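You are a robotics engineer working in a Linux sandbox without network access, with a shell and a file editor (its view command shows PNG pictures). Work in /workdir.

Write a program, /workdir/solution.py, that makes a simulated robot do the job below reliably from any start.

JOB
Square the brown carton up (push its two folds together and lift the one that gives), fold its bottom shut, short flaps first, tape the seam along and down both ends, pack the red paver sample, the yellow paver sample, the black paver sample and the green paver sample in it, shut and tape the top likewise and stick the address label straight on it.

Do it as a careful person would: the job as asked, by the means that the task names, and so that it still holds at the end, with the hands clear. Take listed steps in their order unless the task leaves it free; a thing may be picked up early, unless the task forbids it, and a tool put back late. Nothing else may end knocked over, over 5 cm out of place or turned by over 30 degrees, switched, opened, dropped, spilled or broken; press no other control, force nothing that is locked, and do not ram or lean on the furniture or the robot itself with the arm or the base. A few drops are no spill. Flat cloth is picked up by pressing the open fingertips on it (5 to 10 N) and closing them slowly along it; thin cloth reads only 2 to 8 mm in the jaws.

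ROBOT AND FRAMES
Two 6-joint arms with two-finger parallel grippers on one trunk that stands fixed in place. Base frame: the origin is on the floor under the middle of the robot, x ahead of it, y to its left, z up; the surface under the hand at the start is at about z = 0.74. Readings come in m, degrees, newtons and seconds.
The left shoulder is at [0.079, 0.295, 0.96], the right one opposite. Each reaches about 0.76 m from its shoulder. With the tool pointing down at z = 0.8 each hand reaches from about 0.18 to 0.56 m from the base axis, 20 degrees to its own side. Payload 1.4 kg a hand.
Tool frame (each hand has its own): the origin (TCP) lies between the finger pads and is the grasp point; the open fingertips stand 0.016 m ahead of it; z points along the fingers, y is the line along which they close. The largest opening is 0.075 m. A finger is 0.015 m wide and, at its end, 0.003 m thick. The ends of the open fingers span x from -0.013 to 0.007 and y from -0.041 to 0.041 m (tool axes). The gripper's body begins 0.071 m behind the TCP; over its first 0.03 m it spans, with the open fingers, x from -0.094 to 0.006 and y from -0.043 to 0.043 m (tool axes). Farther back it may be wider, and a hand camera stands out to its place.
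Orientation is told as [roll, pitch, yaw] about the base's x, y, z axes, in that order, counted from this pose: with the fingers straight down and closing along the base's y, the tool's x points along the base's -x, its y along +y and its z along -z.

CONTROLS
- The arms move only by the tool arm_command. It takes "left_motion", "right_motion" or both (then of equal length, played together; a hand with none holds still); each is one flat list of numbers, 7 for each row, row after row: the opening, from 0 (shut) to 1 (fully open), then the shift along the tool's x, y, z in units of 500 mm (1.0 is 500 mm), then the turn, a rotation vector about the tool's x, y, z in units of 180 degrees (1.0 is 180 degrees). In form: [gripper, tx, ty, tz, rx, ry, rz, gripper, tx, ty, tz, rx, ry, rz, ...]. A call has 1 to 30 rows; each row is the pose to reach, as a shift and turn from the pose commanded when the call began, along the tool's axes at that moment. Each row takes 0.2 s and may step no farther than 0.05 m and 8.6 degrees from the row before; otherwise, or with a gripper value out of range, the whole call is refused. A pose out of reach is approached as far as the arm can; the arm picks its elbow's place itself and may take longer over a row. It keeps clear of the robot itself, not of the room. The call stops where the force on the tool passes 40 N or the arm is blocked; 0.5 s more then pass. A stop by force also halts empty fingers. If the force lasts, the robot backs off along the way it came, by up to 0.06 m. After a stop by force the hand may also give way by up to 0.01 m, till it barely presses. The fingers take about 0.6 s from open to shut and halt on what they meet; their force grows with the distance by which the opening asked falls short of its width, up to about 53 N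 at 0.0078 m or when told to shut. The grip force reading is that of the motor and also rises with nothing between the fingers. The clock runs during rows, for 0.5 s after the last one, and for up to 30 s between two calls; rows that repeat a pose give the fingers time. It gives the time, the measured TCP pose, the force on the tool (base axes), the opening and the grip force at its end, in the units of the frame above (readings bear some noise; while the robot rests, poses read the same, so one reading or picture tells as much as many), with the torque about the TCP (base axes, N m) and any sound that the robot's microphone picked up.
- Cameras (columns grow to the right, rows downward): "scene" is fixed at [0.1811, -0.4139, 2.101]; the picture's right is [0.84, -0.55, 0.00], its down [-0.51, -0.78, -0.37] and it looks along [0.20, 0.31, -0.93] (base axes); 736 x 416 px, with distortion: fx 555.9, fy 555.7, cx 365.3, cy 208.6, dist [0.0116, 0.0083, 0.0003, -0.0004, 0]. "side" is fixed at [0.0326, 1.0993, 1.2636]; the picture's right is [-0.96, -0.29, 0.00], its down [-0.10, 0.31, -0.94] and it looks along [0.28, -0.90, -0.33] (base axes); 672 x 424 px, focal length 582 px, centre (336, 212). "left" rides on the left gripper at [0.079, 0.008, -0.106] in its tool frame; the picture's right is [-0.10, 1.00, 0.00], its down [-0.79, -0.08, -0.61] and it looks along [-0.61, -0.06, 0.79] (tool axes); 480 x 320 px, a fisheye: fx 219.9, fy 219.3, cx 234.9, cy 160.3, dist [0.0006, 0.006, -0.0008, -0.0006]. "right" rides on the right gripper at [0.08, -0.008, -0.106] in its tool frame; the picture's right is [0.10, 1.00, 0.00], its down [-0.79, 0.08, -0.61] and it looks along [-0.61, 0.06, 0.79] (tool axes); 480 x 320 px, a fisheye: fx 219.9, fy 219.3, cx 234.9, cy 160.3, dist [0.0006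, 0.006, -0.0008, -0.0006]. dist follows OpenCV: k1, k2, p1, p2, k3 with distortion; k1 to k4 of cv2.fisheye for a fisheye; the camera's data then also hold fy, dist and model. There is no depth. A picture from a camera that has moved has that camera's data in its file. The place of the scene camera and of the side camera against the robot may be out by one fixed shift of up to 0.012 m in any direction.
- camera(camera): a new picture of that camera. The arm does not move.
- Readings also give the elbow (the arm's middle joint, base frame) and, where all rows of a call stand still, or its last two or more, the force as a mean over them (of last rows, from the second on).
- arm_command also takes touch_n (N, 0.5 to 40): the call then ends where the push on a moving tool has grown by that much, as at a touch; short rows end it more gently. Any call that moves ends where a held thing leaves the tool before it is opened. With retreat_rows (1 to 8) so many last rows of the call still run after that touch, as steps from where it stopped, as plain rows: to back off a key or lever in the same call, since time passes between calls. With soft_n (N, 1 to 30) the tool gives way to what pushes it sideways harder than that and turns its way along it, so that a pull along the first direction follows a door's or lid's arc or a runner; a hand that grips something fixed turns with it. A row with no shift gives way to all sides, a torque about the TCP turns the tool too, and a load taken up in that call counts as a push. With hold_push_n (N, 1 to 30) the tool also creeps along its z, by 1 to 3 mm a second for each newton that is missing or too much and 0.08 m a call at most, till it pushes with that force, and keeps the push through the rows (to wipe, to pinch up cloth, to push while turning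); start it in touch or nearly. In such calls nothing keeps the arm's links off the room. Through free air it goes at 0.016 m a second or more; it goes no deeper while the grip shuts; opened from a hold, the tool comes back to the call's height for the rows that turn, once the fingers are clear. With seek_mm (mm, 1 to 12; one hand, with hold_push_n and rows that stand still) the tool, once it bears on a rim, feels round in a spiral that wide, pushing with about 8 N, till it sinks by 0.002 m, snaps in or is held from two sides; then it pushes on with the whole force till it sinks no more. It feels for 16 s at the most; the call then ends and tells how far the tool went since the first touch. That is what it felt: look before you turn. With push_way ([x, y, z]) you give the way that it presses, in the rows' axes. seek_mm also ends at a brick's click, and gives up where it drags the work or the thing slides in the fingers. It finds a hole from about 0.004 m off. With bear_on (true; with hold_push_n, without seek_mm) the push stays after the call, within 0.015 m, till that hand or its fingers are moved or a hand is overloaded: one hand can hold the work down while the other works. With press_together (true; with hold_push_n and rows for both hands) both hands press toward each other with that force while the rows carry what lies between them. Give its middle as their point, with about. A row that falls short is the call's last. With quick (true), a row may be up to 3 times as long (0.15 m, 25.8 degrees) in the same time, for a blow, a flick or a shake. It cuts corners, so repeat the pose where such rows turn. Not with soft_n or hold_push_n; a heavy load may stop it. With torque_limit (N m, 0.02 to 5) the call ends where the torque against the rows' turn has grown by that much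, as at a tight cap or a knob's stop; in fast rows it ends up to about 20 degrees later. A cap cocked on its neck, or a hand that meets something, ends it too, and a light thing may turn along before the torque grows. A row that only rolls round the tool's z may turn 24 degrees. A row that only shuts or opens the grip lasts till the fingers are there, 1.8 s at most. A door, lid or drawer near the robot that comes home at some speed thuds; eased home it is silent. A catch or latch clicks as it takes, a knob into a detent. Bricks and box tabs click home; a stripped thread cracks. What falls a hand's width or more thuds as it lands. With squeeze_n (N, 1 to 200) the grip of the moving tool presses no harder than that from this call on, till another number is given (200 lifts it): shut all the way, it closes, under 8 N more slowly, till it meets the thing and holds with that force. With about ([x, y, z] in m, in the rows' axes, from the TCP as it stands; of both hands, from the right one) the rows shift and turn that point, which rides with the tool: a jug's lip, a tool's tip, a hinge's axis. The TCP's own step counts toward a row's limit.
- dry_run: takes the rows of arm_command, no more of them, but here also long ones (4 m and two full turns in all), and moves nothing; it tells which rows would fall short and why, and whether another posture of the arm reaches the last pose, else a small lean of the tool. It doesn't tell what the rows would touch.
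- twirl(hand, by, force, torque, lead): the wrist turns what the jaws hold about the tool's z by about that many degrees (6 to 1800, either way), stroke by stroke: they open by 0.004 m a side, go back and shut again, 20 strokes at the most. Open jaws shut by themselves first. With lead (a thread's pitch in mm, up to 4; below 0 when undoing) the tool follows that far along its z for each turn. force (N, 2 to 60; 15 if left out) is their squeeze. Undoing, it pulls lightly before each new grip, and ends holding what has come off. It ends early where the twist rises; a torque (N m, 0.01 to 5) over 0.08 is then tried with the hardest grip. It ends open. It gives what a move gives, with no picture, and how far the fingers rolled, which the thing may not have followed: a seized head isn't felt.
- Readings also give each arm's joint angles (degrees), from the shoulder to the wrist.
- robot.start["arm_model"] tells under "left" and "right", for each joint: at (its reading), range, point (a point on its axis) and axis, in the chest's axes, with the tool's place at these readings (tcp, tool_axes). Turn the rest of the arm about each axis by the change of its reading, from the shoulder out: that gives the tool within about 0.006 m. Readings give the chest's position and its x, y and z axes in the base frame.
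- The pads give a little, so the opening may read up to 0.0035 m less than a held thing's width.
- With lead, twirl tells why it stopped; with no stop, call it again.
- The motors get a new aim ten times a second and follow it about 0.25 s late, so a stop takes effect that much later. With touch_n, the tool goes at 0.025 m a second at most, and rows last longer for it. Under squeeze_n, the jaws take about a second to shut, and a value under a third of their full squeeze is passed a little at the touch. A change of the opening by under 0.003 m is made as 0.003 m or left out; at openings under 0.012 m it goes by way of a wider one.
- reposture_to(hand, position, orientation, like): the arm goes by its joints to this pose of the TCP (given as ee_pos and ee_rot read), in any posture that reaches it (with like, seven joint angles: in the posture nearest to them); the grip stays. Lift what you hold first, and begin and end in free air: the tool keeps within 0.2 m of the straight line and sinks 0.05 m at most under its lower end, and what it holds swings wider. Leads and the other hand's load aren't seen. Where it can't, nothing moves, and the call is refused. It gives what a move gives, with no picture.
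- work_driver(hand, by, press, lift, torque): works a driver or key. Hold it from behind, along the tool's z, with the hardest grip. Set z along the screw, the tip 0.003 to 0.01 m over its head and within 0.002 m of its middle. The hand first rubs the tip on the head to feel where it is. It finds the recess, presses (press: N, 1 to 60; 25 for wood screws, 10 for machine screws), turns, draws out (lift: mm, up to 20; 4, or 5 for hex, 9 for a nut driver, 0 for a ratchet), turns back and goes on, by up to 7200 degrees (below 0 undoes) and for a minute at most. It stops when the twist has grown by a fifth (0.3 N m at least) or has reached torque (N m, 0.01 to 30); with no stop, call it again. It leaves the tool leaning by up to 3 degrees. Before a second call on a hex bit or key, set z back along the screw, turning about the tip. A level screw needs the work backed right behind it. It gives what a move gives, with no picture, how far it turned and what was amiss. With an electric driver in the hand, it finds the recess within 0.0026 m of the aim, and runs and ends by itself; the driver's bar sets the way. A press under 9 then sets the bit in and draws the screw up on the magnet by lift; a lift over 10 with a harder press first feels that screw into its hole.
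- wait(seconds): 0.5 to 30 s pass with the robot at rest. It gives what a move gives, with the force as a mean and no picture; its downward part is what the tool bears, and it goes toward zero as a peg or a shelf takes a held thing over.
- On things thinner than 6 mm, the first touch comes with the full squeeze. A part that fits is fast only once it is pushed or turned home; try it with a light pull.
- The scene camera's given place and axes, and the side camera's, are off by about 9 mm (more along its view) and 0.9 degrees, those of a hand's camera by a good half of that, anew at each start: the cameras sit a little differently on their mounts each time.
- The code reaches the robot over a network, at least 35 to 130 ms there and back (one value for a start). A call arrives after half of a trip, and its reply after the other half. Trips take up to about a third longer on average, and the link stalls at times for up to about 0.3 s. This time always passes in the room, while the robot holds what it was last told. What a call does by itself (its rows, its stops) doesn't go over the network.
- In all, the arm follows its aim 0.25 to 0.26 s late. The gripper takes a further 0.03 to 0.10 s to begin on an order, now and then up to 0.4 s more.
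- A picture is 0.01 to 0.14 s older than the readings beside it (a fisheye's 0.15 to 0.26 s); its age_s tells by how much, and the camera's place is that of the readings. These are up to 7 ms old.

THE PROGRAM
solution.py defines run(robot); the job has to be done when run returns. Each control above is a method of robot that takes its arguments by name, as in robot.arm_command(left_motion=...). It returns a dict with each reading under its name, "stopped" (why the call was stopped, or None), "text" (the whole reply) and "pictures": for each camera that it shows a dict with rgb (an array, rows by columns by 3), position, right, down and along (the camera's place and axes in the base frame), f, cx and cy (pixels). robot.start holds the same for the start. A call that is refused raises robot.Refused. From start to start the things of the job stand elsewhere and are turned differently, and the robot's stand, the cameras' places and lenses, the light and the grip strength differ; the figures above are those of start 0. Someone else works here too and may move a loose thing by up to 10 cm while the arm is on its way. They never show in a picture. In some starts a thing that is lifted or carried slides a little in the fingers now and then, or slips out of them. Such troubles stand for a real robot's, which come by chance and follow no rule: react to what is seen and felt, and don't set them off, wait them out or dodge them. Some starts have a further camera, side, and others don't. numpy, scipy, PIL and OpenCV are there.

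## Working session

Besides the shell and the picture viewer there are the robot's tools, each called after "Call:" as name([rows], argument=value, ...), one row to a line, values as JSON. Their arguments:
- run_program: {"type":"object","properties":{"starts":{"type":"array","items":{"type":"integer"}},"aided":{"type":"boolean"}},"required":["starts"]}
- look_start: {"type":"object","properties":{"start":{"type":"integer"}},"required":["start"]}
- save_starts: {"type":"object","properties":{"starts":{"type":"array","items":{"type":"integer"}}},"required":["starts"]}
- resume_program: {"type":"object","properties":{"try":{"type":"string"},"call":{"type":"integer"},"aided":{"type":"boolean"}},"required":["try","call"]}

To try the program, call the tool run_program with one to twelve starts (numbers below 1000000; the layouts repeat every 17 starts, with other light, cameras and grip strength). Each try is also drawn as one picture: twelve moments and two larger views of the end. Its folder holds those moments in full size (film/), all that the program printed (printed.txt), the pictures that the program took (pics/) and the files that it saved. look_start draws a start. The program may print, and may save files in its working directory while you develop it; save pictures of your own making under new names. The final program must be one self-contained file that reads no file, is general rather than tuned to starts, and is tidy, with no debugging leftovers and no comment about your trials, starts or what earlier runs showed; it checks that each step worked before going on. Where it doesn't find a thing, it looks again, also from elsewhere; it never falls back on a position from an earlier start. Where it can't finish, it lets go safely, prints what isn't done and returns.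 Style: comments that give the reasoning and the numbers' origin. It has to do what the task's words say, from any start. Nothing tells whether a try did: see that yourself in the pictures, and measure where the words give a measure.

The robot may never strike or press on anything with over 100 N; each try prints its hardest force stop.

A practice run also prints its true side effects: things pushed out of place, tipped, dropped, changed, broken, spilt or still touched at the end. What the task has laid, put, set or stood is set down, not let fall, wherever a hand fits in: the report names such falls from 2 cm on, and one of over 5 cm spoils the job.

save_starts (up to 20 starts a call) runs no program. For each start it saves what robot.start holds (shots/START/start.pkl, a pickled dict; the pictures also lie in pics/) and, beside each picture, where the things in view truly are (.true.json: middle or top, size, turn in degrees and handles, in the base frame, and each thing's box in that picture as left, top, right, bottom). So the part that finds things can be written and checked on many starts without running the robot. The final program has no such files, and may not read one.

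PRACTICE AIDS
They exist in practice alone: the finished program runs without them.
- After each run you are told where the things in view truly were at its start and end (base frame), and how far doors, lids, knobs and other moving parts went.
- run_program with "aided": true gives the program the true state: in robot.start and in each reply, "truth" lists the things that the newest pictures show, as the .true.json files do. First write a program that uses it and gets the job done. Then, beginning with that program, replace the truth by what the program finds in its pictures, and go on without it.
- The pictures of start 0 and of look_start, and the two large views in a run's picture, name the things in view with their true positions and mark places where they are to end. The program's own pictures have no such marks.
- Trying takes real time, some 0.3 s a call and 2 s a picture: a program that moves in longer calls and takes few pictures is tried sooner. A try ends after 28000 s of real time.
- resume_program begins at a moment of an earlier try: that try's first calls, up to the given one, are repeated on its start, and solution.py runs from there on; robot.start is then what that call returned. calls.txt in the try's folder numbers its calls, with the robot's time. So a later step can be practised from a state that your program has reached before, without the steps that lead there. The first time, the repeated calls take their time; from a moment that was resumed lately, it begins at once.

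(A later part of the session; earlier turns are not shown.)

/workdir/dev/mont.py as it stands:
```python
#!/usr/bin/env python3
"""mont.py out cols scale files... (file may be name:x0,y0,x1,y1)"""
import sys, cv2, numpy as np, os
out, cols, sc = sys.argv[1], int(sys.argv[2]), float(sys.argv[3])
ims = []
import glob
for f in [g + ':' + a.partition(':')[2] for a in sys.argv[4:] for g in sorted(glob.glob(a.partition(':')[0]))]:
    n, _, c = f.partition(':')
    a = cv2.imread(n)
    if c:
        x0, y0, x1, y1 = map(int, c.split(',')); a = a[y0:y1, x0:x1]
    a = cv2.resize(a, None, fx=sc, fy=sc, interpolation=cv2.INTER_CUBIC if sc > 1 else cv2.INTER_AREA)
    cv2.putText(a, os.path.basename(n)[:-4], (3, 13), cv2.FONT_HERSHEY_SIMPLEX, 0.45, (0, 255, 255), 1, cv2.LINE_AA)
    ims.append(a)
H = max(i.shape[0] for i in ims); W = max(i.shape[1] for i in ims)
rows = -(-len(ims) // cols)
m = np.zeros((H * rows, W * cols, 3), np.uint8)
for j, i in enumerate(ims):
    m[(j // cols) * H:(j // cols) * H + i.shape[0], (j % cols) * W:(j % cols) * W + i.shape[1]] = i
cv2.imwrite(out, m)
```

```bash
cd /workdir; for s in 36 40; do echo == $s; sed -n '/STEP 2/,$p' runs/062_start$s/log.txt | cut -c1-230 | grep -v Traceback | head -75; done
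```

```text
== 36
[96|165] === STEP 2 square the carton up
[97|165]   SEE carton True (0.391 -0.168 -66) ('err', array([-4, -4]), 0, 'tilt', 0) share 1.00
[98|171] slide_carton:426 l e[-3  1 -1] F[0 0 0] w0.0  
[99|174] slide_carton:426 r e[ 2 -2  1] F[2 0 1] w0.0  
[102|174]   SEE carton True (0.392 -0.168 -66) ('err', array([-3, -4]), 0, 'tilt', 0) share 0.99
[103|180] slide_carton:429 l e[  1 -20  18] F[-2  1  2] w0.0 r e[-14  29  -1] F[ 0 -1  1] w0.0  
[104|182] slide_carton:430 l e[-3  1 -5] F[-1  0 -1] w0.0 r e[-1  3 -2] F[ 2 -2 -1] w0.0  
[105|182]   SEE carton True (0.387 -0.146 -68) ('err', array([-4, -4]), -1, 'tilt', 0) share 1.00
[106|184] slide_carton:426 l e[-3  1 -6] F[ 1 -1 -3] w0.0  
[107|185] slide_carton:426 r e[ -3   6 -10] F[ 3 -1 -1] w0.0  
[110|185]   SEE carton True (0.387 -0.145 -68) ('err', array([-4, -3]), -1, 'tilt', 0) share 0.99
[111|187] ODD arm_command ['stopped: stopped in row 8 (left hand): the force on the tool passed its limit at 40 N (the readings are from after the stop); the commanded pose is now the measured one']
[111|187] slide_carton:429 l e[0 0 0] F[0 0 1] w0.0 r e[0 0 0] F[-3  3  1] w0.0 STOP stopped in row 8 (left hand): the force on the tool passed its limit at 40 N (the readings 
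[112|190] slide_carton:430 l e[ -7   3 -10] F[ 0  1 -1] w0.0 r e[-4  0 -8] F[ 2 -1 -1] w0.0  
[113|190]   SEE carton True (0.423 -0.169 -82) ('err', array([-4, -4]), 0, 'tilt', 0) share 1.00
[114|193] slide_carton:426 l e[-3  2 -2] F[-3  1  1] w0.0  
[115|195] slide_carton:426 r e[ -3   0 -11] F[ 1 -2 -2] w0.0  
[118|195]   SEE carton True (0.423 -0.168 -82) ('err', array([-4, -3]), 0, 'tilt', 0) share 0.98
[119|199] slide_carton:429 l e[-22  -1   0] F[-5  6  6] w0.0 r e[-23   5  -1] F[-6 -3  4] w0.0  
[120|201] slide_carton:430 l e[ -5   3 -10] F[ 2 -1  0] w0.0 r e[-2  2 -7] F[ 4 -2 -1] w0.0  
[121|201]   SEE carton True (0.429 -0.169 -80) ('err', array([-4, -5]), 0, 'tilt', 0) share 1.00
[122|203] slide_carton:426 l e[ -7   5 -18] F[ 2 -1 -2] w0.0  
[123|204] slide_carton:426 r e[ -4   2 -12] F[ 2 -1 -1] w0.0  
[126|204]   SEE carton True (0.430 -0.168 -81) ('err', array([-3, -4]), -1, 'tilt', 0) share 0.99
[127|208] slide_carton:429 l e[-6 -1  0] F[-4  5  3] w0.0 r e[-16   4  -1] F[-2 -4  3] w0.0  
[128|210] slide_carton:430 l e[-7  3 -9] F[ 1 -2 -2] w0.0 r e[-2  2 -7] F[ 5 -2 -1] w0.0  
[129|210]   SEE carton True (0.443 -0.169 -81) ('err', array([-4, -5]), 0, 'tilt', 0) share 1.00
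[130|212] square_up:441 l e[-2  2  0] F[-2  0  1] w0.0  
[131|212]   snap square_up441 (0.459 -0.238 -81) bw=178 lw=2 rw=2 rbf=-0 lbf=0 rtf=-0 ltf=0 Ktf=0
[132|214] square_up:442 r e[ -2   2 -10] F[ 0  0 -2] w0.0  
[133|214]   snap square_up442 (0.459 -0.238 -81) bw=178 lw=2 rw=2 rbf=-0 lbf=0 Kbf=0 rtf=-0 ltf=0
[136|214]   SEE carton True (0.443 -0.168 -81) ('err', array([-4, -4]), 0, 'tilt', 0) share 0.98
[137|218] square_up:451 l e[-1 -2  1] F[-1  1  2] w0.0 r e[  4 -11   2] F[ 0 -5  2] w0.0  
[138|218]   snap square_up451 (0.459 -0.238 -81) bw=178 lw=2 rw=2 lbf=0 rbf=-0 fbf=0 ltf=0 rtf=-0 ftf=0
[139|221] square_up:452 l e[ 0 -9  4] F[-3 21  6] w0.0 r e[-9 11 -8] F[  7 -24   0] w0.0  
[140|221]   snap square_up452 (0.457 -0.239 -82) bw=176 lw=4 rw=4 rbf=-0 lbf=0 Kbf=0 fbf=0 rtf=-0 ltf=0
[142|229] square_up:453 l e[-1  1  1] F[1 0 3] w0.0 r e[-1  0  1] F[-1 -1  1] w0.0  
[143|229]   snap square_up453 (0.446 -0.164 -82) bw=90 lw=90 rw=90 lbf=0 rbf=-0 Kbf=0 fbf=0 ltf=0 rtf=-0
[144|233] square_up:454 l e[-1  0  1] F[1 2 4] w0.0 r e[-1  1 -9] F[-1 -1 -2] w0.0  
[145|233]   snap square_up454 (0.457 -0.225 -81) bw=148 lw=32 rw=32 lbf=0 fbf=0 rbf=-0 ltf=0 ftf=0 rtf=-0
[147|233]   FIT square_up:455 guess (0.443 -0.168 -81) got (0.443 -0.166 -82) [34.] share 0.99 true (0.457 -0.225 -81) ([0.447, -0.162, 0.742], -82.0, 0) wall 31.7 bw=148 lw=32 rw=32 lbf=0 fbf=0 rbf=-0 ltf=0 ftf=0 rtf=-0
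[148|239] square_up:462 l e[-1  0  1] F[1 1 5] w0.0 r e[ 1 -5  1] F[-2 -3  6] w61.1  
[149|239]   snap square_up462 (0.449 -0.163 -80) bw=90 lw=90 rw=90 lbf=0 rbf=-0 Kbf=0 ltf=0 rtf=-0 Ktf=0
[150|241] square_up:463 l e[-3  0 -4] F[-1  0  0] w0.0 r e[ 0 -5  1] F[ 0 -2  6] w60.7  
[151|241]   snap square_up463 (0.449 -0.162 -80) bw=91 lw=89 rw=89 rbf=-0 Kbf=0 fbf=0 lbf=0 rtf=-0 Ktf=0
[152|245] square_up:464 r e[12 -1 27] F[-5 -5 13] w60.4  
[153|245]   snap square_up464 (0.452 -0.073 -80) bw=45 lw=135 rw=135 rbf=-0 Kbf=0 fbf=0 lbf=0 rtf=-0 Ktf=0
[154|249] square_up:465 r e[-4  1 -2] F[-1  0 -1] w60.4  
[155|249]   snap square_up465 (0.450 -0.142 -82) bw=98 lw=82 rw=82 rbf=-0 Kbf=0 lbf=0 rtf=-0 Ktf=0 ltf=0
[156|253] square_up:468 r e[ 2 -2 -5] F[ 1 -1  0] w60.4  
[157|253]   snap square_up468 None bw=98 lw=82 lbf=0 Kbf=0 fbf=0 ltf=0 Ktf=0
[159|253]   snap end02 None bw=98 lw=82 lbf=0 Kbf=0 fbf=0 ltf=0 Ktf=0 ftf=1
[160|254] checkpoint 03 call 160 real 652
[160|254] === STEP 3 stand it bottom up
[162|254]   FIT stand_up:474 guess (0.443 -0.168 -81) got (0.446 -0.139 -83) [84.] share 0.99 true None ([0.449, -0.132, 0.742], -82.0, 0) wall 82.4 bw=98 lw=82 lbf=0 Kbf=0 fbf=0 ltf=0 Ktf=0 ftf=1
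[163|262] stand_up:481 l e[ 1 -4 -4] F[-1 -1  0] w59.7  
[164|262]   snap stand_up481 (0.450 -0.142 -82) bw=98 lw=82 rw=82 Kbf=0 lbf=0 fbf=0 rbf=-0 Ktf=0 ltf=0
[165|264] stand_up:483 l e[  0  -4 -14] F[ 0  1 -3] w22.4  
[166|264]   snap stand_up483 (0.450 -0.142 -82) bw=98 lw=82 rw=82 Kbf=0 lbf=0 fbf=0 rbf=-0 Ktf=0 ltf=0
[167|265] stand_up:485 l e[ 9 -2 10] F[1 0 1] w2.6  
[168|265]   snap stand_up485 (0.445 -0.146 -83) bw=106 lw=74 rw=74 Kbf=-20 lbf=0 rbf=-0 fbf=0 Ktf=0 ltf=0
[169|270] stand_up:492 l e[4 4 1] F[1 2 0] w2.6  
[170|270]   snap stand_up492 (0.410 -0.071 -48) bw=110 lw=70 rw=70 Kbf=1 lbf=0 fbf=0 rbf=-0 Ktf=0 ltf=0
[171|271] stand_up:493 l e[ 2  1 -2] F[0 0 1] w29.7  
[172|271]   snap stand_up493 (0.410 -0.070 -48) bw=110 lw=70 rw=70 Kbf=-5 lbf=0 fbf=0 rbf=-0 Ktf=0 ltf=0
[173|273] stand_up:494 l e[ 4 -2  4] F[-1  0  1] w29.7  
[174|273]   snap stand_up494 (0.410 -0.070 -48) bw=110 lw=70 rw=70 Kbf=-5 lbf=0 fbf=0 rbf=-0 Ktf=0 ltf=0
[176|273]   snap end03 (0.410 -0.070 -48) bw=110 lw=70 rw=70 Kbf=-5 lbf=0 fbf=0 rbf=-0 Ktf=0 ltf=0
[177|274] checkpoint 04 call 177 real 713
[177|274] === STEP 4 fold the bottom shut short
[179|274]   FIT see_box:134 guess (0.410 -0.086 -48) got (0.406 -0.073 -48) [-6. 70.] share 0.98 true (0.410 -0.070 -48) ([0.34, -0.101, 0.864], -47.0, 90) wall 69.8 bw=110 lw=70 rw=70 Kbf=-5 lbf=0 fbf=0 rbf=-0 Ktf=0 ltf=0
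[180|277] fold_short_flaps:512 l e[-3 -3 -4] F[ 0 -1  1] w44.6  
[181|277]   snap fold_short_flaps512 (0.410 -0.070 -48) bw=110 lw=70 rw=70 fbf=0 lbf=-0 Kbf=-5 rbf=-0 ftf=2 ltf=0
[182|279] fold_short_flaps:513 l e[-2 -2 -4] F[-1  0  1] w2.6  
[183|279]   snap fold_short_flaps513 (0.407 -0.071 -48) bw=110 lw=70 rw=70 fbf=-0 lbf=-0 Kbf=-5 rbf=-0 ftf=2 ltf=0
== 40
[56|93] === STEP 2 square the carton up
[57|93]   SEE carton True (0.494 -0.162 -110) ('err', array([-10,  -3]), 0, 'tilt', 0) share 1.00
[58|100] slide_carton:426 l e[-2 -5  5] F[ 4 -3  1] w0.0  
[59|104] slide_carton:426 r e[-5  3 -7] F[ 0  0 -2] w0.0  
[62|104]   SEE carton True (0.496 -0.159 -110) ('err', array([-8,  0]), 0, 'tilt', 0) share 0.99
[63|108] ODD arm_command ['stopped: stopped in row 17 (right hand): the force on the tool passed its limit at 40 N (the readings are from after the stop); the commanded pose is now the measured one']
[63|108] slide_carton:429 l e[0 0 0] F[-6  4  1] w0.0 r e[0 0 0] F[ 2 -1  0] w0.0 STOP stopped in row 17 (right hand): the force on the tool passed its limit at 40 N (the readin 
[64|110] ODD arm_command ['stopped: stopped in row 8 (right hand): the force on the tool passed its limit at 40 N (the readings are from after the stop); the commanded pose is now the measured one']
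[64|110] slide_carton:430 l e[0 0 0] F[-5  4  3] w0.0 r e[0 0 0] F[ 4 -3  1] w0.0 STOP stopped in row 8 (right hand): the force on the tool passed its limit at 40 N (the reading 
[65|110]   SEE carton True (0.470 -0.129 -97) ('err', array([-9, -2]), 0, 'tilt', 0) share 1.00
[66|112] slide_carton:426 l e[ -1   3 -14] F[ 1  1 -1] w0.0  
[67|114] slide_carton:426 r e[-4  4 -3] F[ 2 -2 -1] w0.0  
[70|114]   SEE carton True (0.471 -0.127 -97) ('err', array([-8,  0]), 0, 'tilt', 0) share 0.98
[71|119] slide_carton:429 l e[32 31  0] F[ 1 13  8] w0.0 r e[-75  36  -2] F[-18  -6  22] w0.0  
[72|121] slide_carton:430 l e[ -1   4 -15] F[ 2 -1 -1] w0.0 r e[-6  2 -6] F[ 4 -1 -1] w0.0  
[73|121]   SEE carton True (0.460 -0.150 -91) ('err', array([-9, -2]), 0, 'tilt', 0) share 1.00
[74|123] slide_carton:426 l e[ -3   3 -19] F[ 5 -3 -2] w0.0  
[75|124] slide_carton:426 r e[-7  5 -8] F[ 2 -1 -1] w0.0  
[78|124]   SEE carton True (0.461 -0.149 -91) ('err', array([-8, -1]), 0, 'tilt', 0) share 0.99
[79|128] slide_carton:429 l e[14 13  0] F[-2 10  6] w0.0 r e[-52  14  -1] F[-15  -6  16] w0.0  
[80|130] slide_carton:430 l e[  0   1 -12] F[ 2  0 -2] w0.0 r e[-6  3 -6] F[ 2 -1 -1] w0.0  
[81|130]   SEE carton True (0.463 -0.160 -88) ('err', array([-9, -2]), -1, 'tilt', 0) share 1.00
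[82|132] slide_carton:426 l e[ 0 -1 -7] F[-2  0  1] w0.0  
[83|134] slide_carton:426 r e[-7  6 -9] F[ 2 -2 -1] w0.0  
[86|134]   SEE carton True (0.464 -0.158 -88) ('err', array([-8,  0]), -1, 'tilt', 0) share 0.99
[87|137] slide_carton:429 l e[ 8  6 -1] F[0 8 4] w0.0 r e[-34   7  -1] F[-10  -5  12] w0.0  
[88|140] slide_carton:430 l e[ -1   0 -12] F[ 2 -1 -1] w0.0 r e[-4  3 -5] F[ 2 -2 -1] w0.0  
[89|140]   SEE carton True (0.464 -0.165 -85) ('err', array([-9, -2]), -1, 'tilt', 0) share 1.00
[90|141] square_up:441 l e[ 1 -2  0] F[-3  1  1] w0.0  
[91|141]   snap square_up441 None bw=178 lw=2 lbf=0 rbf=-0 fbf=0 ltf=0 Ktf=0 ftf=0
[92|144] square_up:442 r e[-5  4 -5] F[ 1 -1 -1] w0.0  
[93|144]   snap square_up442 None bw=178 lw=2 rbf=-0 lbf=0 Kbf=0 fbf=0 ltf=0 Ktf=0
[96|144]   SEE carton True (0.465 -0.162 -85) ('err', array([-8,  1]), -1, 'tilt', 0) share 0.99
[97|147] square_up:451 l e[ 2 -5  1] F[1 1 3] w0.0 r e[-2 -5  1] F[ 1 -4  2] w0.0  
[98|147]   snap square_up451 (0.481 -0.239 -84) bw=178 lw=2 rw=2 rbf=-0 lbf=0 Kbf=0 fbf=0 ltf=0 ftf=0
[99|150] square_up:452 l e[  4 -10   2] F[-2 21  6] w0.0 r e[-16  10  -8] F[  3 -24   0] w0.0  
[100|150]   snap square_up452 (0.477 -0.237 -87) bw=176 lw=4 rw=4 rbf=-0 lbf=0 Kbf=0 fbf=0 ltf=0 Ktf=0
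[102|157] square_up:453 l e[6 0 0] F[2 2 4] w0.0 r e[-1  6  9] F[-2 -1  2] w0.0  
[103|157]   snap square_up453 (0.478 -0.157 -86) bw=88 lw=92 rw=92 lbf=0 rbf=-0 Kbf=0 fbf=0 ltf=0 rtf=0
[104|161] square_up:454 l e[6 0 0] F[3 1 4] w0.0 r e[-4  5 -8] F[ 6 -2  1] w0.0  
[105|161]   snap square_up454 (0.484 -0.222 -85) bw=148 lw=32 rw=32 lbf=0 fbf=0 rbf=-0 Kbf=0 ltf=0 ftf=0
[107|161]   FIT square_up:455 guess (0.465 -0.162 -85) got (0.470 -0.159 -86) [34.] share 0.99 true (0.484 -0.222 -85) ([0.479, -0.158, 0.742], -85.0, 0) wall 32.0 bw=148 lw=32 rw=32 lbf=0 fbf=0 rbf=-0 Kbf=0 ltf=0 ftf=0
[108|167] square_up:462 l e[6 0 0] F[2 2 5] w0.0 r e[0 0 2] F[-1 -2  7] w60.9  
[109|167]   snap square_up462 (0.481 -0.156 -84) bw=87 lw=93 rw=93 lbf=0 rbf=-0 Kbf=0 ltf=0 rtf=0 Ktf=0
[110|169] square_up:463 l e[-1 -2 -8] F[ 0  1 -1] w0.0 r e[-1  1  1] F[-1 -1  5] w60.6  
[111|169]   snap square_up463 (0.480 -0.155 -85) bw=87 lw=93 rw=93 rbf=-0 Kbf=0 fbf=0 lbf=0 rtf=0 Ktf=0
[112|173] square_up:464 r e[15  2 26] F[-6 -5 12] w60.3  
[113|173]   snap square_up464 (0.487 -0.066 -82) bw=45 lw=135 rw=135 rbf=-0 Kbf=0 fbf=0 lbf=0 rtf=0 Ktf=0
[114|177] square_up:465 r e[-4  4 -7] F[ 1  1 -1] w60.3  
[115|177]   snap square_up465 (0.482 -0.138 -83) bw=98 lw=82 rw=82 rbf=-0 Kbf=0 lbf=0 rtf=0 Ktf=0 ltf=0
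[116|181] square_up:468 r e[-7 -3 -1] F[1 0 1] w60.3  
[117|181]   snap square_up468 None bw=98 lw=82 lbf=0 Kbf=0 fbf=0 ltf=0 Ktf=0 ftf=0
[119|181]   snap end02 None bw=98 lw=82 lbf=0 Kbf=0 fbf=0 ltf=0 Ktf=0 ftf=0
[120|182] checkpoint 03 call 120 real 489
[120|182] === STEP 3 stand it bottom up
[122|182]   FIT stand_up:474 guess (0.465 -0.162 -85) got (0.473 -0.131 -83) [83.] share 0.99 true None ([0.48, -0.128, 0.742], -83.0, 0) wall 81.9 bw=98 lw=82 lbf=0 Kbf=0 fbf=0 ltf=0 Ktf=0 ftf=0
[123|190] stand_up:481 l e[ 5  0 -4] F[-1 -1  1] w60.3  
[124|190]   snap stand_up481 (0.482 -0.142 -83) bw=101 lw=79 rw=79 Kbf=0 lbf=0 fbf=0 rbf=-0 Ktf=0 ltf=0
[125|191] stand_up:483 l e[  4  -2 -15] F[ 1  0 -2] w22.3  
[126|191]   snap stand_up483 (0.482 -0.143 -83) bw=102 lw=78 rw=78 Kbf=0 lbf=0 fbf=0 rbf=-0 Ktf=0 ltf=0
[127|192] stand_up:485 l e[12  0  3] F[2 0 0] w2.6  
[128|192]   snap stand_up485 (0.478 -0.145 -85) bw=110 lw=70 rw=70 Kbf=-23 lbf=0 rbf=-0 fbf=0 Ktf=0 ltf=0
[129|197] stand_up:492 l e[ 4  6 -1] F[-1  1  1] w2.6  
[130|197]   snap stand_up492 (0.440 -0.077 -48) bw=112 lw=68 rw=68 Kbf=0 lbf=0 fbf=0 rbf=-0 Ktf=-0 ltf=0
[131|198] stand_up:493 l e[ 3  5 -2] F[0 1 2] w29.6  
[132|198]   snap stand_up493 (0.439 -0.079 -47) bw=112 lw=68 rw=68 Kbf=-6 lbf=0 fbf=0 rbf=-0 Ktf=-0 ltf=0
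[133|200] stand_up:494 l e[ 7  3 -1] F[1 1 1] w29.6  
[134|200]   snap stand_up494 (0.439 -0.079 -47) bw=112 lw=68 rw=68 Kbf=-6 lbf=0 fbf=0 rbf=-0 Ktf=-0 ltf=0
[136|200]   snap end03 (0.439 -0.079 -47) bw=112 lw=68 rw=68 Kbf=-6 lbf=0 fbf=0 rbf=-0 Ktf=-0 ltf=0
[137|201] checkpoint 04 call 137 real 552
[137|201] === STEP 4 fold the bottom shut short
[139|201]   FIT see_box:134 guess (0.432 -0.087 -48) got (0.431 -0.078 -47) [-6. 69.] share 0.98 true (0.439 -0.079 -47) ([0.367, -0.107, 0.864], -47.0, 90) wall 68.1 bw=112 lw=68 rw=68 Kbf=-6 lbf=0 fbf=0 rbf=-0 Ktf=-0 ltf=0
[140|204] fold_short_flaps:512 l e[ 4 -1 -4] F[-1  0  1] w44.7  
[141|204]   snap fold_short_flaps512 (0.439 -0.079 -47) bw=112 lw=68 rw=68 fbf=0 lbf=0 Kbf=-6 rbf=-0 ftf=2 ltf=0
[142|205] fold_short_flaps:513 l e[ 4 -2 -4] F[ 1 -1  2] w2.6  
```

```bash
cd /workdir; for s in 37 42; do echo == $s; sed -n '/STEP 2/,$p' runs/062_start$s/log.txt | cut -c1-200 | grep -v Traceback | head -60; done
```

```text
== 37
[96|167] === STEP 2 square the carton up
[97|167]   SEE carton True (0.370 -0.112 -6) ('err', array([-7,  1]), 0, 'tilt', 0) share 1.00
[98|174] slide_carton:426 l e[0 0 2] F[-3  1  0] w0.0  
[99|179] slide_carton:426 r e[-2 -2 -4] F[ 2 -1 -2] w0.0  
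[102|179]   SEE carton True (0.371 -0.112 -6) ('err', array([-6,  1]), 0, 'tilt', 0) share 1.00
[103|186] slide_carton:429 l e[-6  3  3] F[-5  8  3] w0.0 r e[ 6 -5  1] F[-1 -4 -2] w0.0  
[104|188] slide_carton:430 l e[-2  1 -8] F[-2  2 -2] w0.0 r e[2 0 0] F[ 2 -1  0] w0.0  
[105|188]   SEE carton True (0.392 -0.070 -44) ('err', array([-7,  0]), 0, 'tilt', 0) share 1.00
[106|191] slide_carton:426 l e[-2  1 -2] F[ 1  0 -2] w0.0  
[107|195] slide_carton:426 r e[0 0 4] F[-2  1  0] w0.0  
[110|195]   SEE carton True (0.392 -0.069 -43) ('err', array([-7,  1]), 1, 'tilt', 0) share 0.98
[112|204] slide_carton:429 l e[-9  5  3] F[-2  7  2] w0.0 r e[4 9 0] F[ 2 -4  0] w0.0  
[113|206] slide_carton:430 l e[-2  1 -5] F[ 2 -1 -2] w0.0 r e[-3  1 -2] F[ 0 -1 -1] w0.0  
[114|206]   SEE carton True (0.449 -0.187 -81) ('err', array([-8, -2]), 0, 'tilt', 0) share 0.97
[115|209] square_up:441 l e[ -4   3 -10] F[ 2 -1 -2] w0.0  
[116|209]   snap square_up441 None bw=178 lw=2 lbf=-0 rbf=0 Kbf=0 fbf=0 ltf=0 Ktf=-0
[117|211] square_up:442 r e[1 1 6] F[-6  3  1] w0.0  
[118|211]   snap square_up442 None bw=178 lw=2 lbf=-0 rbf=0 fbf=0 Kbf=0 ltf=0 Ktf=-0 ftf=0
[121|211]   SEE carton True (0.448 -0.184 -81) ('err', array([-9,  1]), 0, 'tilt', 0) share 0.99
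[122|215] square_up:451 l e[ 3 -3  6] F[-1  1  2] w0.0 r e[ 3 -6  1] F[ 1 -3  1] w0.0  
[123|215]   snap square_up451 (0.470 -0.262 -81) bw=178 lw=2 rw=2 rbf=0 lbf=-0 Kbf=0 fbf=0 ltf=0 ftf=0
[124|218] square_up:452 l e[ 3 -9  9] F[-3 22  6] w0.0 r e[-6 10 -6] F[  6 -24   0] w0.0  
[125|218]   snap square_up452 (0.467 -0.262 -82) bw=178 lw=2 rw=2 rbf=0 lbf=-0 Kbf=0 fbf=0 ltf=0 Ktf=-0
[127|226] square_up:453 l e[2 6 6] F[1 6 6] w0.0 r e[ 38 -70  44] F[  1 -14   8] w0.0  
[128|226]   snap square_up453 (0.477 -0.222 -76) bw=178 lw=2 rw=2 rbf=0 lbf=-0 Kbf=0 fbf=0 ltf=0 ftf=0
[129|230] square_up:454 l e[ 1 -2  6] F[0 2 3] w0.0 r e[ 0  1 -6] F[ 3  0 -1] w0.0  
[130|230]   snap square_up454 (0.466 -0.259 -81) bw=178 lw=2 rw=2 lbf=-0 fbf=0 rbf=0 Kbf=0 ltf=0 ftf=-0
[132|230]   FIT square_up:455 guess (0.448 -0.184 -81) got (0.445 -0.182 -81) [4.] share 0.99 true None ([0.455, -0.185, 0.742], -82.0, 0) wall 2.0 bw=178 lw=2 lbf=-0 fbf=0 rbf=0 Kbf=0 ltf=0 ftf=-0 Kt
[133|232] square_up:458 l e[-5  2 -5] F[ 0  1 -1] w0.0  
[134|232]   snap square_up458 None bw=178 lw=2 lbf=-0 fbf=0 rbf=0 Kbf=0 ltf=0 ftf=-0 Ktf=0
[135|232]   SEE carton True (0.446 -0.186 -82) ('err', array([-9, -1]), 0, 'tilt', 0) share 1.00
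[136|233] square_up:441 l e[-4  2 -1] F[-1  0  0] w0.0  
[137|233]   snap square_up441 None bw=178 lw=2 lbf=-0 fbf=0 rbf=0 Kbf=0 ltf=0 ftf=-0 Ktf=0
[138|235] square_up:442 r e[-5  3 -2] F[-4  4  0] w0.0  
[139|235]   snap square_up442 None bw=178 lw=2 rbf=0 lbf=-0 Kbf=0 fbf=0 ltf=0 Ktf=0
[142|235]   SEE carton True (0.446 -0.185 -81) ('err', array([-9,  0]), 1, 'tilt', 0) share 0.99
[143|239] square_up:451 l e[ 2 -3  6] F[0 1 2] w0.0 r e[ 2 -7  1] F[ 2 -4  0] w0.0  
[144|239]   snap square_up451 (0.466 -0.262 -82) bw=178 lw=2 rw=2 rbf=0 lbf=-0 Kbf=0 fbf=0 ltf=0 ftf=0
[145|242] square_up:452 l e[ -4 -83  59] F[-4  3  0] w0.0 r e[-62 137   4] F[1 0 2] w0.0  
[146|242]   snap square_up452 (0.443 -0.132 -89) bw=178 lw=2 rw=2 rbf=0 Kbf=0 fbf=0 lbf=-0 Ktf=0 ftf=0
[148|250] square_up:453 l e[  2 -14  12] F[-1 -1  3] w0.0 r e[-8 11 -7] F[3 0 0] w0.0  
[149|250]   snap square_up453 (0.443 -0.133 -89) bw=178 lw=2 rw=2 fbf=0 lbf=-0 Kbf=0 ftf=0 ltf=0 Ktf=0
[150|254] square_up:454 l e[  2 -14  12] F[-1 -1  2] w0.0 r e[-2  2 -7] F[-1  0 -2] w0.0  
[151|254]   snap square_up454 (0.443 -0.132 -89) bw=178 lw=2 rw=2 fbf=0 lbf=-0 Kbf=0 ftf=0 ltf=0 Ktf=0
[153|254]   FIT square_up:455 guess (0.446 -0.185 -81) got (0.437 -0.203 -88) [176.] share 0.99 true (0.443 -0.132 -89) ([0.441, -0.057, 0.742], -89.0, 0) wall 2.0 bw=178 lw=2 rw=2 fbf=0 lbf=-0 Kbf=0 
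[155|265] square_up:462 l e[  3 -12  12] F[-1 -1  3] w0.0 r e[-14   3 -11] F[-4  0  0] w59.8  
[156|265]   snap square_up462 (0.444 -0.131 -89) bw=178 lw=2 rw=2 fbf=0 lbf=-0 Kbf=0 ftf=0 ltf=0 Ktf=0
[157|268] square_up:463 l e[-1 -3 -2] F[2 0 0] w0.0 r e[-16   3 -12] F[-5  1  1] w59.8  
[158|268]   snap square_up463 (0.420 -0.110 -96) bw=178 lw=2 rw=2 rbf=0 lbf=-0 Kbf=0 rtf=0 Ktf=0
[159|271] square_up:464 r e[-10   1  -9] F[1 1 0] w59.8  
[160|271]   snap square_up464 (0.420 -0.110 -96) bw=178 lw=2 rw=2 Kbf=0 rbf=0 fbf=0 Ktf=0 rtf=0 ftf=0
[161|275] square_up:465 r e[0 0 0] F[-1  1 -1] w59.8  
[162|275]   snap square_up465 (0.420 -0.110 -96) bw=178 lw=2 rw=2 lbf=-0 fbf=0 rtf=0 ltf=0 Ktf=0
[163|279] square_up:468 r e[-4 -3  1] F[0 0 0] w59.8  
[164|279]   snap square_up468 None bw=178 lw=2 lbf=-0 fbf=0 Kbf=0 ltf=0 ftf=0 Ktf=0
[166|279]   snap end02 None bw=178 lw=2 lbf=-0 fbf=0 Kbf=0 ltf=0 ftf=0 Ktf=0
[167|281] checkpoint 03 call 167 real 724
[167|281] === STEP 3 stand it bottom up
[169|281]   FIT stand_up:474 guess (0.446 -0.185 -81) got (0.405 -0.186 -96) [176.] share 0.99 true None ([0.429, -0.035, 0.742], -96.0, 0) wall 2.0 bw=178 lw=2 lbf=-0 fbf=0 Kbf=0 ltf=0 ftf=0 Ktf=0
[170|288] stand_up:481 l e[-2  0  4] F[0 0 0] w59.8  
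== 42
[94|152] === STEP 2 square the carton up
[95|152]   SEE carton True (0.509 -0.069 -90) ('err', array([-1,  6]), 0, 'tilt', 0) share 1.00
[96|159] slide_carton:426 l e[-2 -3  3] F[-3  1  1] w0.0  
[97|163] slide_carton:426 r e[ -7   3 -11] F[ 2  0 -2] w0.0  
[100|163]   SEE carton True (0.509 -0.068 -90) ('err', array([-1,  7]), 0, 'tilt', 0) share 0.99
[101|167] slide_carton:429 l e[  2 -21   9] F[ 2  0 -2] w0.0 r e[-15  26  -2] F[-2  1  2] w0.0  
[102|170] slide_carton:430 l e[-2 -1 -3] F[ 2  0 -1] w0.0 r e[ 1  1 -3] F[ 3 -2  0] w0.0  
[103|170]   SEE carton True (0.495 -0.052 -88) ('err', array([-2,  4]), 0, 'tilt', 0) share 0.99
[104|172] slide_carton:426 l e[0 2 4] F[-2  0  2] w0.0  
[105|173] slide_carton:426 r e[-5  3 -9] F[ 0  0 -2] w0.0  
[108|173]   SEE carton True (0.495 -0.050 -88) ('err', array([-2,  6]), 0, 'tilt', 0) share 0.99
[109|177] slide_carton:429 l e[  8 -17   7] F[ 1  1 -1] w0.0 r e[-19  32  -2] F[-1  0  3] w0.0  
[110|180] slide_carton:430 l e[-3  0 -4] F[ 2  0 -2] w0.0 r e[ 0  1 -2] F[ 1 -1 -1] w0.0  
[111|180]   SEE carton True (0.482 -0.042 -86) ('err', array([-3,  5]), 1, 'tilt', 0) share 0.98
[112|181] slide_carton:426 l e[ 0  2 -3] F[2 0 0] w0.0  
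[113|183] slide_carton:426 r e[-3  3 -8] F[ 1 -1 -3] w0.0  
[116|183]   SEE carton True (0.483 -0.041 -86) ('err', array([-2,  6]), 1, 'tilt', 0) share 0.99
[117|188] slide_carton:429 l e[  4 -17  12] F[-1  0  2] w0.0 r e[-22  36  -2] F[-2  1  2] w0.0  
[118|190] slide_carton:430 l e[-4  1 -4] F[ 1 -1 -1] w0.0 r e[-1  2 -3] F[ 2 -1  0] w0.0  
[119|190]   SEE carton True (0.479 -0.023 -87) ('err', array([-4,  5]), 1, 'tilt', 0) share 0.97
[120|192] slide_carton:426 l e[-1  1  3] F[-1  0  0] w0.0  
[121|193] slide_carton:426 r e[-5  3 -7] F[ 2  0 -1] w0.0  
[124|193]   SEE carton True (0.482 -0.021 -87) ('err', array([-1,  7]), 1, 'tilt', 0) share 0.98
[125|198] slide_carton:429 l e[  7 -22  12] F[-1  0  1] w0.0 r e[-23  35  -2] F[-3  2  3] w0.0  
[126|200] slide_carton:430 l e[-2  0 -2] F[ 6 -2  1] w0.0 r e[ 1  1 -4] F[ 2 -1 -1] w0.0  
[127|200]   SEE carton True (0.478 -0.004 -88) ('err', array([-2,  6]), 0, 'tilt', 0) share 1.00
[128|202] slide_carton:426 l e[-4  1 -5] F[ 3 -1 -1] w0.0  
[129|204] slide_carton:426 r e[-8  1 -6] F[ 0 -1 -2] w0.0  
[132|204]   SEE carton True (0.479 -0.004 -88) ('err', array([-1,  6]), 0, 'tilt', 0) share 0.98
[133|210] slide_carton:429 l e[ 0 -1  2] F[-2  4  2] w0.0 r e[-8  8  0] F[-1 -2  3] w0.0  
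[134|212] slide_carton:430 l e[-2  2 -2] F[ 1  0 -1] w0.0 r e[ 1  1 -2] F[ 0  0 -1] w0.0  
[135|212]   SEE carton True (0.465 -0.089 -80) ('err', array([-1,  5]), 0, 'tilt', 0) share 0.96
[136|214] square_up:441 l e[0 2 0] F[-1  1  1] w0.0  
[137|214]   snap square_up441 (0.479 -0.168 -80) bw=178 lw=2 rw=2 rbf=-0 lbf=0 Kbf=0 fbf=0 ltf=0
[138|216] square_up:442 r e[ 3 -2  4] F[-2  1  0] w0.0  
[139|216]   snap square_up442 (0.479 -0.168 -80) bw=178 lw=2 rw=2 lbf=0 rbf=-0 Kbf=0 ltf=0 rtf=-0
[142|216]   SEE carton True (0.464 -0.088 -80) ('err', array([-2,  6]), 0, 'tilt', 0) share 0.99
[143|220] square_up:451 l e[ 2 -5  4] F[-1  2  2] w0.0 r e[ 2 -1  1] F[-1 -3  1] w0.0  
[144|220]   snap square_up451 (0.480 -0.170 -80) bw=178 lw=2 rw=2 rbf=-0 lbf=0 Kbf=0 fbf=0 ltf=0 rtf=-0
[145|222] square_up:452 l e[ 4 -9  6] F[-4 20  5] w0.0 r e[-8 12 -7] F[  5 -21  -1] w0.0  
[146|222]   snap square_up452 (0.475 -0.169 -81) bw=178 lw=2 rw=2 rbf=-0 lbf=0 Kbf=0 ltf=0 rtf=-0 Ktf=0
[148|230] square_up:453 l e[0 8 3] F[-1  7  6] w0.0 r e[ 38 -68  37] F[  2 -14   8] w0.0  
[149|230]   snap square_up453 (0.484 -0.129 -76) bw=178 lw=2 rw=2 rbf=-0 lbf=0 Kbf=0 ltf=0 rtf=-0 ftf=0
[150|234] square_up:454 l e[-1 -2  4] F[0 0 2] w0.0 r e[-1  0 -5] F[1 0 0] w0.0  
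[151|234]   snap square_up454 (0.475 -0.166 -80) bw=178 lw=2 rw=2 lbf=0 fbf=0 rbf=-0 ltf=0 ftf=-0 rtf=-0
[153|234]   FIT square_up:455 guess (0.464 -0.088 -80) got (0.460 -0.082 -80) [3.] share 0.99 true (0.475 -0.166 -80) ([0.462, -0.092, 0.742], -80.0, 0) wall 2.0 bw=178 lw=2 rw=2 lbf=0 fbf=0 rbf=-0 lt
[154|236] square_up:458 l e[-2 -1 -3] F[ 4 -1 -1] w0.0  
[155|236]   snap square_up458 (0.475 -0.166 -80) bw=178 lw=2 rw=2 lbf=0 fbf=0 rbf=-0 ltf=0 ftf=0 rtf=-0
[156|236]   SEE carton True (0.461 -0.087 -80) ('err', array([-1,  5]), 0, 'tilt', 0) share 1.00
[157|238] square_up:441 l e[-4  0 -4] F[ 4 -1 -1] w0.0  
[158|238]   snap square_up441 (0.475 -0.166 -80) bw=178 lw=2 rw=2 lbf=0 fbf=0 rbf=-0 ltf=0 ftf=0 rtf=-0
[159|239] square_up:442 r e[-5  3  0] F[-3  0 -1] w0.0  
[160|239]   snap square_up442 (0.475 -0.166 -80) bw=178 lw=2 rw=2 rbf=-0 lbf=0 Kbf=0 ltf=0 rtf=-0
[163|239]   SEE carton True (0.461 -0.086 -80) ('err', array([-1,  6]), 0, 'tilt', 0) share 0.99
[164|243] square_up:451 l e[ 4 -6  4] F[-2  1  2] w0.0 r e[ 2 -2  1] F[ 1 -4  0] w0.0  
[165|243]   snap square_up451 (0.476 -0.169 -80) bw=178 lw=2 rw=2 rbf=-0 lbf=0 Kbf=0 ltf=0 rtf=-0 ftf=0
[166|246] square_up:452 l e[  1 -72  43] F[-3  2 -1] w0.0 r e[-60 126   2] F[2 0 0] w0.0  
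[167|246]   snap square_up452 (0.451 -0.056 -86) bw=178 lw=2 rw=2 rbf=-0 fbf=0 Kbf=0 lbf=0 rtf=0 ftf=0
[169|253] square_up:453 l e[  3 -13   9] F[-1 -2  2] w0.0 r e[-6  8 -8] F[3 2 0] w0.0  
[170|253]   snap square_up453 (0.451 -0.056 -85) bw=178 lw=2 rw=2 fbf=0 lbf=0 Kbf=0 ftf=0 ltf=0 rtf=0
```

```bash
cd /workdir; for s in 48 50; do echo == $s; grep -v Traceback runs/062_start$s/log.txt | cut -c1-170 | head -60; done; sed -n '/STEP 1/,/STEP 2/p' runs/062_start36/log.txt | cut -c1-150 | head -50
```

```text
== 48
[0|0] === STEP 0 look the table over
[32|46]   SEE label True (0.626 0.072 -0) ('err', array([-4,  2]), 0, 'tilt', 0) share 0.90
[32|46]   SEE carton True (0.504 -0.173 -90) ('err', array([-6,  2]), 0, 'tilt', 0) share 0.99
[32|46]   SEE gun True (0.675 -0.605 7) None share 0.80
[32|46]   SEE red True (0.402 0.199 70) ('err', array([-4,  3]), 2, 'tilt', 0) share 0.90
[32|46]   SEE yellow True (0.441 0.027 20) ('err', array([-5,  3]), 1, 'tilt', 0) share 0.94
[32|46]   SEE black True (0.670 -0.060 96) ('err', array([-5,  2]), 2, 'tilt', 0) share 0.89
[32|46]   SEE green True (0.539 0.194 148) ('err', array([-3,  3]), -1, 'tilt', 0) share 0.95
[33|63] checkpoint 01 call 33 real 162
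[33|63] === STEP 1 make room
[34|64] move_paver:324 r e[ 0 -3 -2] F[ 0 -1  0] w74.9  
[36|70] take:231 l e[-6  0 -4] F[-2  1  0] w67.9  
[38|70]   SEE yellow True (0.524 -0.008 19) ('err', array([-3,  3]), -2, 'tilt', 0) share 0.92
[39|72] take:231 l e[ 0 -2  6] F[0 0 1] w67.9  
[41|72]   SEE yellow True (0.526 -0.006 21) ('err', array([-1,  5]), 0, 'tilt', 0) share 0.92
[42|74] take:235 l e[-3  1  3] F[-6  6  0] w67.9  
[43|75] take:236 l e[ 1 -3  7] F[0 0 1] w67.9  
[44|77] take:236 l e[ 0 -2  5] F[-2  2  1] w67.9  
[45|78] take:237 l e[ 0 -2  6] F[-1  2  1] w67.9  
[46|80] take:239 l e[0 1 4] F[-3  3  2] w67.9  
[47|81] take:239 l e[ 2 -2  6] F[ 0 -1  1] w67.9  
[48|83] take:240 l e[ 2 -1  6] F[-1  1  2] w44.9  
[49|85] take:245 l e[-3  2 -8] F[ 3 -2 -3] w44.9  
[50|91] put:262 l e[-5 -1 -7] F[ 1  1 -5] w44.9  
[51|92] put:263 l e[-1 -2 -3] F[ 2  1 -4] w44.9  
[52|94] put:263 l e[-1 -1 -3] F[ 0  0 -4] w44.9  
[53|96] put:264 l e[3 1 6] F[-2 -1  2] w44.9  
[54|98] put:265 l e[4 2 7] F[-2  0  2] w63.6  
[55|100] put:266 l e[ 0 -1 -1] F[-1 -2 -2] w63.6  
[57|100]   SEE yellow True (0.440 0.303 -36) ('err', array([-1,  3]), -2, 'tilt', 0) share 0.86
[59|110] draw_in:311 r e[ -5   1 -12] F[ 2  1 -2] w0.0  
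[61|110]   SEE black True (0.595 -0.092 92) ('err', array([-9,  0]), 0, 'tilt', 0) share 0.96
[62|116] draw_in:311 r e[-4  1 -5] F[ 2  0 -1] w0.0  
[64|116]   SEE black True (0.500 -0.099 0) ('err', array([-24,  15]), 89, 'tilt', 0) share 0.99
[65|121] move_paver:324 r e[-2  0 -3] F[ 0  0 -1] w0.0  
[67|125] take:231 l e[-2 -5  5] F[-2  2  1] w67.9  
[69|125]   SEE black True (0.684 0.382 1) ('err', array([142, 191]), 32, 'tilt', 0) share 0.83
[70|130] take:231 l e[1 6 9] F[-1  0  2] w67.9  
[72|130]   SEE black True (0.677 0.389 -11) ('err', array([135, 198]), 20, 'tilt', 0) share 0.97
[73|132] take:231 l e[0 2 5] F[-7 -2  1] w67.9  
[75|132]   SEE black True (0.673 0.414 -22) ('err', array([131, 223]), 9, 'tilt', 0) share 0.98
[76|134] take:231 l e[1 6 8] F[-8 -3  0] w67.9  
[78|134]   SEE black True (0.651 0.436 20) ('err', array([210, 136]), 54, 'tilt', 0) share 0.94
[79|136] take:231 l e[ -3   0 -12] F[ 5  1 -2] w67.9  
[81|136]   SEE black True (0.616 0.395 2) ('err', array([175,  95]), 36, 'tilt', 0) share 0.97
[81|136] "/workdir/dev/job.py", line 361, in make_room
    self.carrying(self.move_paver, name, keep_out)
    ~~~~~~~~~~~~~^^^^^^^^^^^^^^^^^^^^^^^^^^^^^^^^^
  File "/workdir/dev/job.py", line 273, in carrying
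    return action(*args)
  File "/workdir/dev/job.py", line 328, in move_paver
    grip = self.take(arm, name, lambda: self.paver_grip(arm, name, dips)[:2])
  File "/workdir/dev/job.py", line 250, in take
    raise Failed('cannot get hold of the %s' % name)
core.Failed: cannot get hold of the black

[85|136]   snap fail None Kbf=0 rbf=-0
[85|136] checkpoint crash call 85 real 337
[85|136] end real 337
== 50
[0|0] === STEP 0 look the table over
[32|46]   SEE label True (0.567 0.052 -26) ('err', array([4, 5]), 0, 'tilt', 0) share 0.95
[32|46]   SEE carton True (0.491 -0.190 -121) ('err', array([3, 1]), 0, 'tilt', 0) share 1.00
[32|46]   SEE gun True (0.644 -0.488 31) None share 0.75
[32|46]   SEE red True (0.303 -0.001 51) ('err', array([2, 4]), -1, 'tilt', 0) share 0.85
[32|46]   SEE yellow True (0.322 0.219 11) ('err', array([3, 5]), 0, 'tilt', 0) share 0.92
[32|46]   SEE black True (0.426 0.018 108) ('err', array([4, 4]), -2, 'tilt', 0) share 0.87
[32|46]   SEE green True (0.415 0.215 82) ('err', array([3, 4]), 1, 'tilt', 0) share 0.91
[33|64] checkpoint 01 call 33 real 145
[33|64] === STEP 1 make room
[34|65] move_paver:324 r e[-1 -2 -3] F[ 0  1 -1] w75.0  
[37|73] take:231 l e[ 3 -2  3] F[ 0 -1  1] w68.1  
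[39|73]   SEE red True (0.303 -0.004 51) ('err', array([2, 1]), -1, 'tilt', 0) share 0.89
[40|75] take:235 l e[-1  2  0] F[-3  2  0] w68.1  
[41|76] take:236 l e[2 0 2] F[-1  1  1] w68.1  
[42|78] take:236 l e[1 0 2] F[-1  0  0] w68.1  
[43|79] take:237 l e[1 2 1] F[0 1 0] w68.1  
[44|81] take:239 l e[1 1 2] F[1 1 0] w68.1  
[45|82] take:239 l e[1 1 2] F[-3  1  2] w68.1  
[46|84] take:240 l e[1 1 2] F[-1  1  1] w44.6  
[47|86] take:245 l e[-2  1 -3] F[ 3  0 -3] w44.6  
[48|96] put:262 l e[-3  1 -4] F[ 0  0 -3] w44.6  
[49|98] put:263 l e[-2  0 -3] F[ 1  0 -3] w44.6  
[50|99] put:263 l e[-2  0 -2] F[ 1  0 -4] w44.6  
[51|101] put:264 l e[0 1 2] F[ 0  0 -1] w44.6  
[52|103] put:265 l e[3 2 4] F[0 1 2] w63.7  
[53|105] put:266 l e[0 1 1] F[ 0 -1  0] w63.7  
[55|105]   SEE red True (0.398 0.324 -178) ('err', array([4, 7]), 1, 'tilt', 0) share 0.92
[56|106] move_paver:324 r e[-1 -2 -2] F[0 0 1] w75.0  
[58|110] take:231 l e[1 0 3] F[0 1 1] w67.6  
[60|110]   SEE black True (0.498 0.065 132) ('err', array([ 11, -22]), 30, 'tilt', 0) share 0.77
[61|113] take:231 l e[-1  1  3] F[-4  2  0] w67.6  
[63|113]   SEE black True (0.491 0.090 92) ('err', array([4, 3]), -10, 'tilt', 0) share 0.90
[64|120] take:231 l e[-2  0  4] F[-6  4  0] w67.6  
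[66|120]   SEE black True (0.489 0.087 92) ('err', array([2, 0]), -10, 'tilt', 0) share 0.88
[67|121] take:235 l e[ 2 -1 14] F[2 0 6] w67.4  
[68|123] take:236 l e[ 2 -1 14] F[ 1 -1  7] w67.4  
[69|124] take:236 l e[ 2  0 13] F[-1  0  8] w67.4  
[70|126] take:237 l e[ 3 -5 62] F[-9  4 23] w67.2  
[71|127] take:247 l e[ 0 -5 62] F[-8  2 22] w74.5  
[72|129] take:248 l e[-3  2  0] F[ 2 -1  2] w75.0  
[74|129]   SEE black True (0.489 0.087 92) ('err', array([2, 0]), -10, 'tilt', 0) share 0.88
[75|131] take:231 l e[ 0 -1  4] F[-3  1  0] w68.1  
[77|131]   SEE black True (0.490 0.087 92) ('err', array([3, 0]), -10, 'tilt', 0) share 0.87
[78|132] take:235 l e[ 1 -2 14] F[ 2 -2  6] w67.9  
[79|133] take:236 l e[ 0 -3 14] F[ 2 -1  7] w67.9  
[80|135] take:236 l e[ 0 -3 14] F[-6  2  7] w67.9  
[81|137] take:237 l e[ 1 -7 62] F[-6  2 23] w67.4  
[82|138] take:247 l e[-2 -7 62] F[-5  2 23] w74.3  
[83|140] take:248 l e[-5  0  2] F[-1  1  1] w75.0  
[85|140]   SEE black True (0.488 0.085 92) ('err', array([ 1, -2]), -10, 'tilt', 0) share 0.89
[86|141] take:231 l e[-1 -1  3] F[-1  1  0] w68.1  
[88|141]   SEE black True (0.490 0.085 91) ('err', array([ 3, -2]), -11, 'tilt', 0) share 0.88
[89|143] take:235 l e[ 0 -2 14] F[-6  2  5] w67.9  
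[90|144] take:236 l e[ 0 -2 14] F[-9  4  5] w67.9  
[91|146] take:236 l e[ 0 -2 14] F[-7  4  8] w67.9  
[92|148] take:237 l e[ 1 -7 62] F[-5  1 25] w67.4  
[93|149] take:247 l e[-2 -7 62] F[-6  2 25] w74.3  
[94|151] take:248 l e[-1 -1 -4] F[-2  0  2] w75.0  
[96|151]   SEE black True (0.489 0.085 91) ('err', array([ 2, -2]), -11, 'tilt', 0) share 0.87
[33|64] === STEP 1 make room
[35|72] take:231 r e[-2  7  6] F[-1  0  1] w68.0  
[37|72]   SEE black True (0.614 -0.039 32) ('err', array([ 0, -6]), -2, 'tilt', 0) share 0.93
[38|73] take:235 r e[-1 -1  3] F[-5 -2 -1] w68.0  
[39|75] take:236 r e[0 0 5] F[0 0 1] w68.0  
[40|76] take:236 r e[0 0 5] F[-2 -1  2] w68.0  
[41|78] take:237 r e[ 2 -1  6] F[-3 -2  0] w68.0  
[42|79] take:239 r e[ 2 -1  5] F[-4 -1  1] w68.0  
[43|81] take:239 r e[ 2 -1  5] F[-4 -3  0] w68.0  
[44|82] take:240 r e[2 0 6] F[-4 -2  2] w44.6  
[45|84] take:245 r e[-3  1 -9] F[ 4  1 -4] w44.6  
[46|88] put:262 r e[-1  6  8] F[-6 -5 -2] w44.6  
[47|90] put:263 r e[0 2 7] F[-5 -5 -2] w44.6  
[48|91] put:263 r e[1 0 2] F[-3 -2 -2] w44.6  
[49|93] put:264 r e[2 4 9] F[-11 -10   0] w44.6  
[50|95] put:265 r e[ 4  5 13] F[-6 -5  2] w63.7  
[51|97] put:266 r e[-1 -2 -8] F[ 1  1 -1] w63.7  
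[53|97]   SEE black True (0.580 0.060 1) ('err', array([ 3, -6]), -3, 'tilt', 0) share 0.95
[55|105] move_paver:346 r e[-1  4 -1] F[0 0 0] w63.7  
[56|106] move_paver:324 r e[-1  4 -1] F[-1  1  0] w63.7  
[58|111] take:231 l e[-2 -1 -2] F[-1  1  0] w68.0  
[60|111]   SEE yellow True (0.360 0.069 2) ('err', array([ 4, -2]), 1, 'tilt', 0) share 0.91
[61|113] take:235 l e[-1  0  0] F[-1  2 -1] w68.0  
[62|114] take:237 l e[-2  1  0] F[-2  3  1] w68.0  
[63|116] take:239 l e[0 1 2] F[-1 -1  2] w68.0  
[64|117] take:239 l e[ 3 -2  3] F[ 1 -2  0] w68.0  
[65|119] take:240 l e[ 3 -1  3] F[1 1 1] w44.6  
[66|121] take:245 l e[ 0  2 -1] F[ 0  0 -3] w44.6  
[67|126] put:262 l e[ 1  2 -1] F[ 2  0 -4] w44.6  
[68|128] put:263 l e[ 0  0 -1] F[ 2 -1 -3] w44.6  
[69|130] put:264 l e[2 0 4] F[-2  0  3] w44.6  
[70|131] put:265 l e[4 0 5] F[-2  0  2] w63.7  
[71|133] put:266 l e[ 0  0 -1] F[-1  0 -1] w63.7  
[73|133]   SEE yellow True (0.398 0.301 0) ('err', array([ 5, -2]), 0, 'tilt', 0) share 0.90
[74|137] make_room:362 l e[ 0 -3  1] F[-1 -2 -2] w63.7  
[75|140] take:231 r e[ 5  2 -2] F[-1  1 -1] w52.8  
[77|140]   SEE gun True (0.648 -0.541 -5) ('err', array([ -7, -11]), -2, 'tilt', 0) share 0.91
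[78|142] take:235 r e[2 3 1] F[-4  3  0] w52.8  
[79|143] take:236 r e[-2  0  2] F[-1  2  0] w52.8  
[80|145] take:236 r e[3 0 2] F[0 1 1] w52.8  
[81|146] take:237 r e[3 0 3] F[-2  1  0] w52.8  
[82|148] take:239 r e[-1  0  3] F[-3  1  1] w52.8  
[83|149] take:239 r e[ 4 -3  3] F[ 2 -1  0] w52.8  
[84|151] take:240 r e[ 3 -2  3] F[-1  0  2] w21.8  
[85|153] take:245 r e[-1  1 -5] F[ 3 -1 -4] w21.8  
[86|155] put:262 r e[-3  0  5] F[-2  2 -4] w21.8  
[87|156] put:263 r e[ 1 -3  4] F[-4  4 -4] w21.8  
[88|158] put:263 r e[-2  0  5] F[-5  6 -4] w21.8  
[89|160] put:264 r e[ 2 -3  9] F[-2  3 -2] w21.8  
[90|162] put:265 r e[ 1 -2  7] F[-4  5  1] w52.8  
```

```bash
cd /workdir; python dev/mont.py v/a.png 2 1.5 "runs/062_start48/p004__scene.png:200,0,620,330" "runs/062_start36/p004__scene.png:200,0,620,330" "runs/062_start50/p004__scene.png:200,0,620,330" "runs/062_start50/*fail_scene.png:200,0,620,330"
```

```text
(no output)
```

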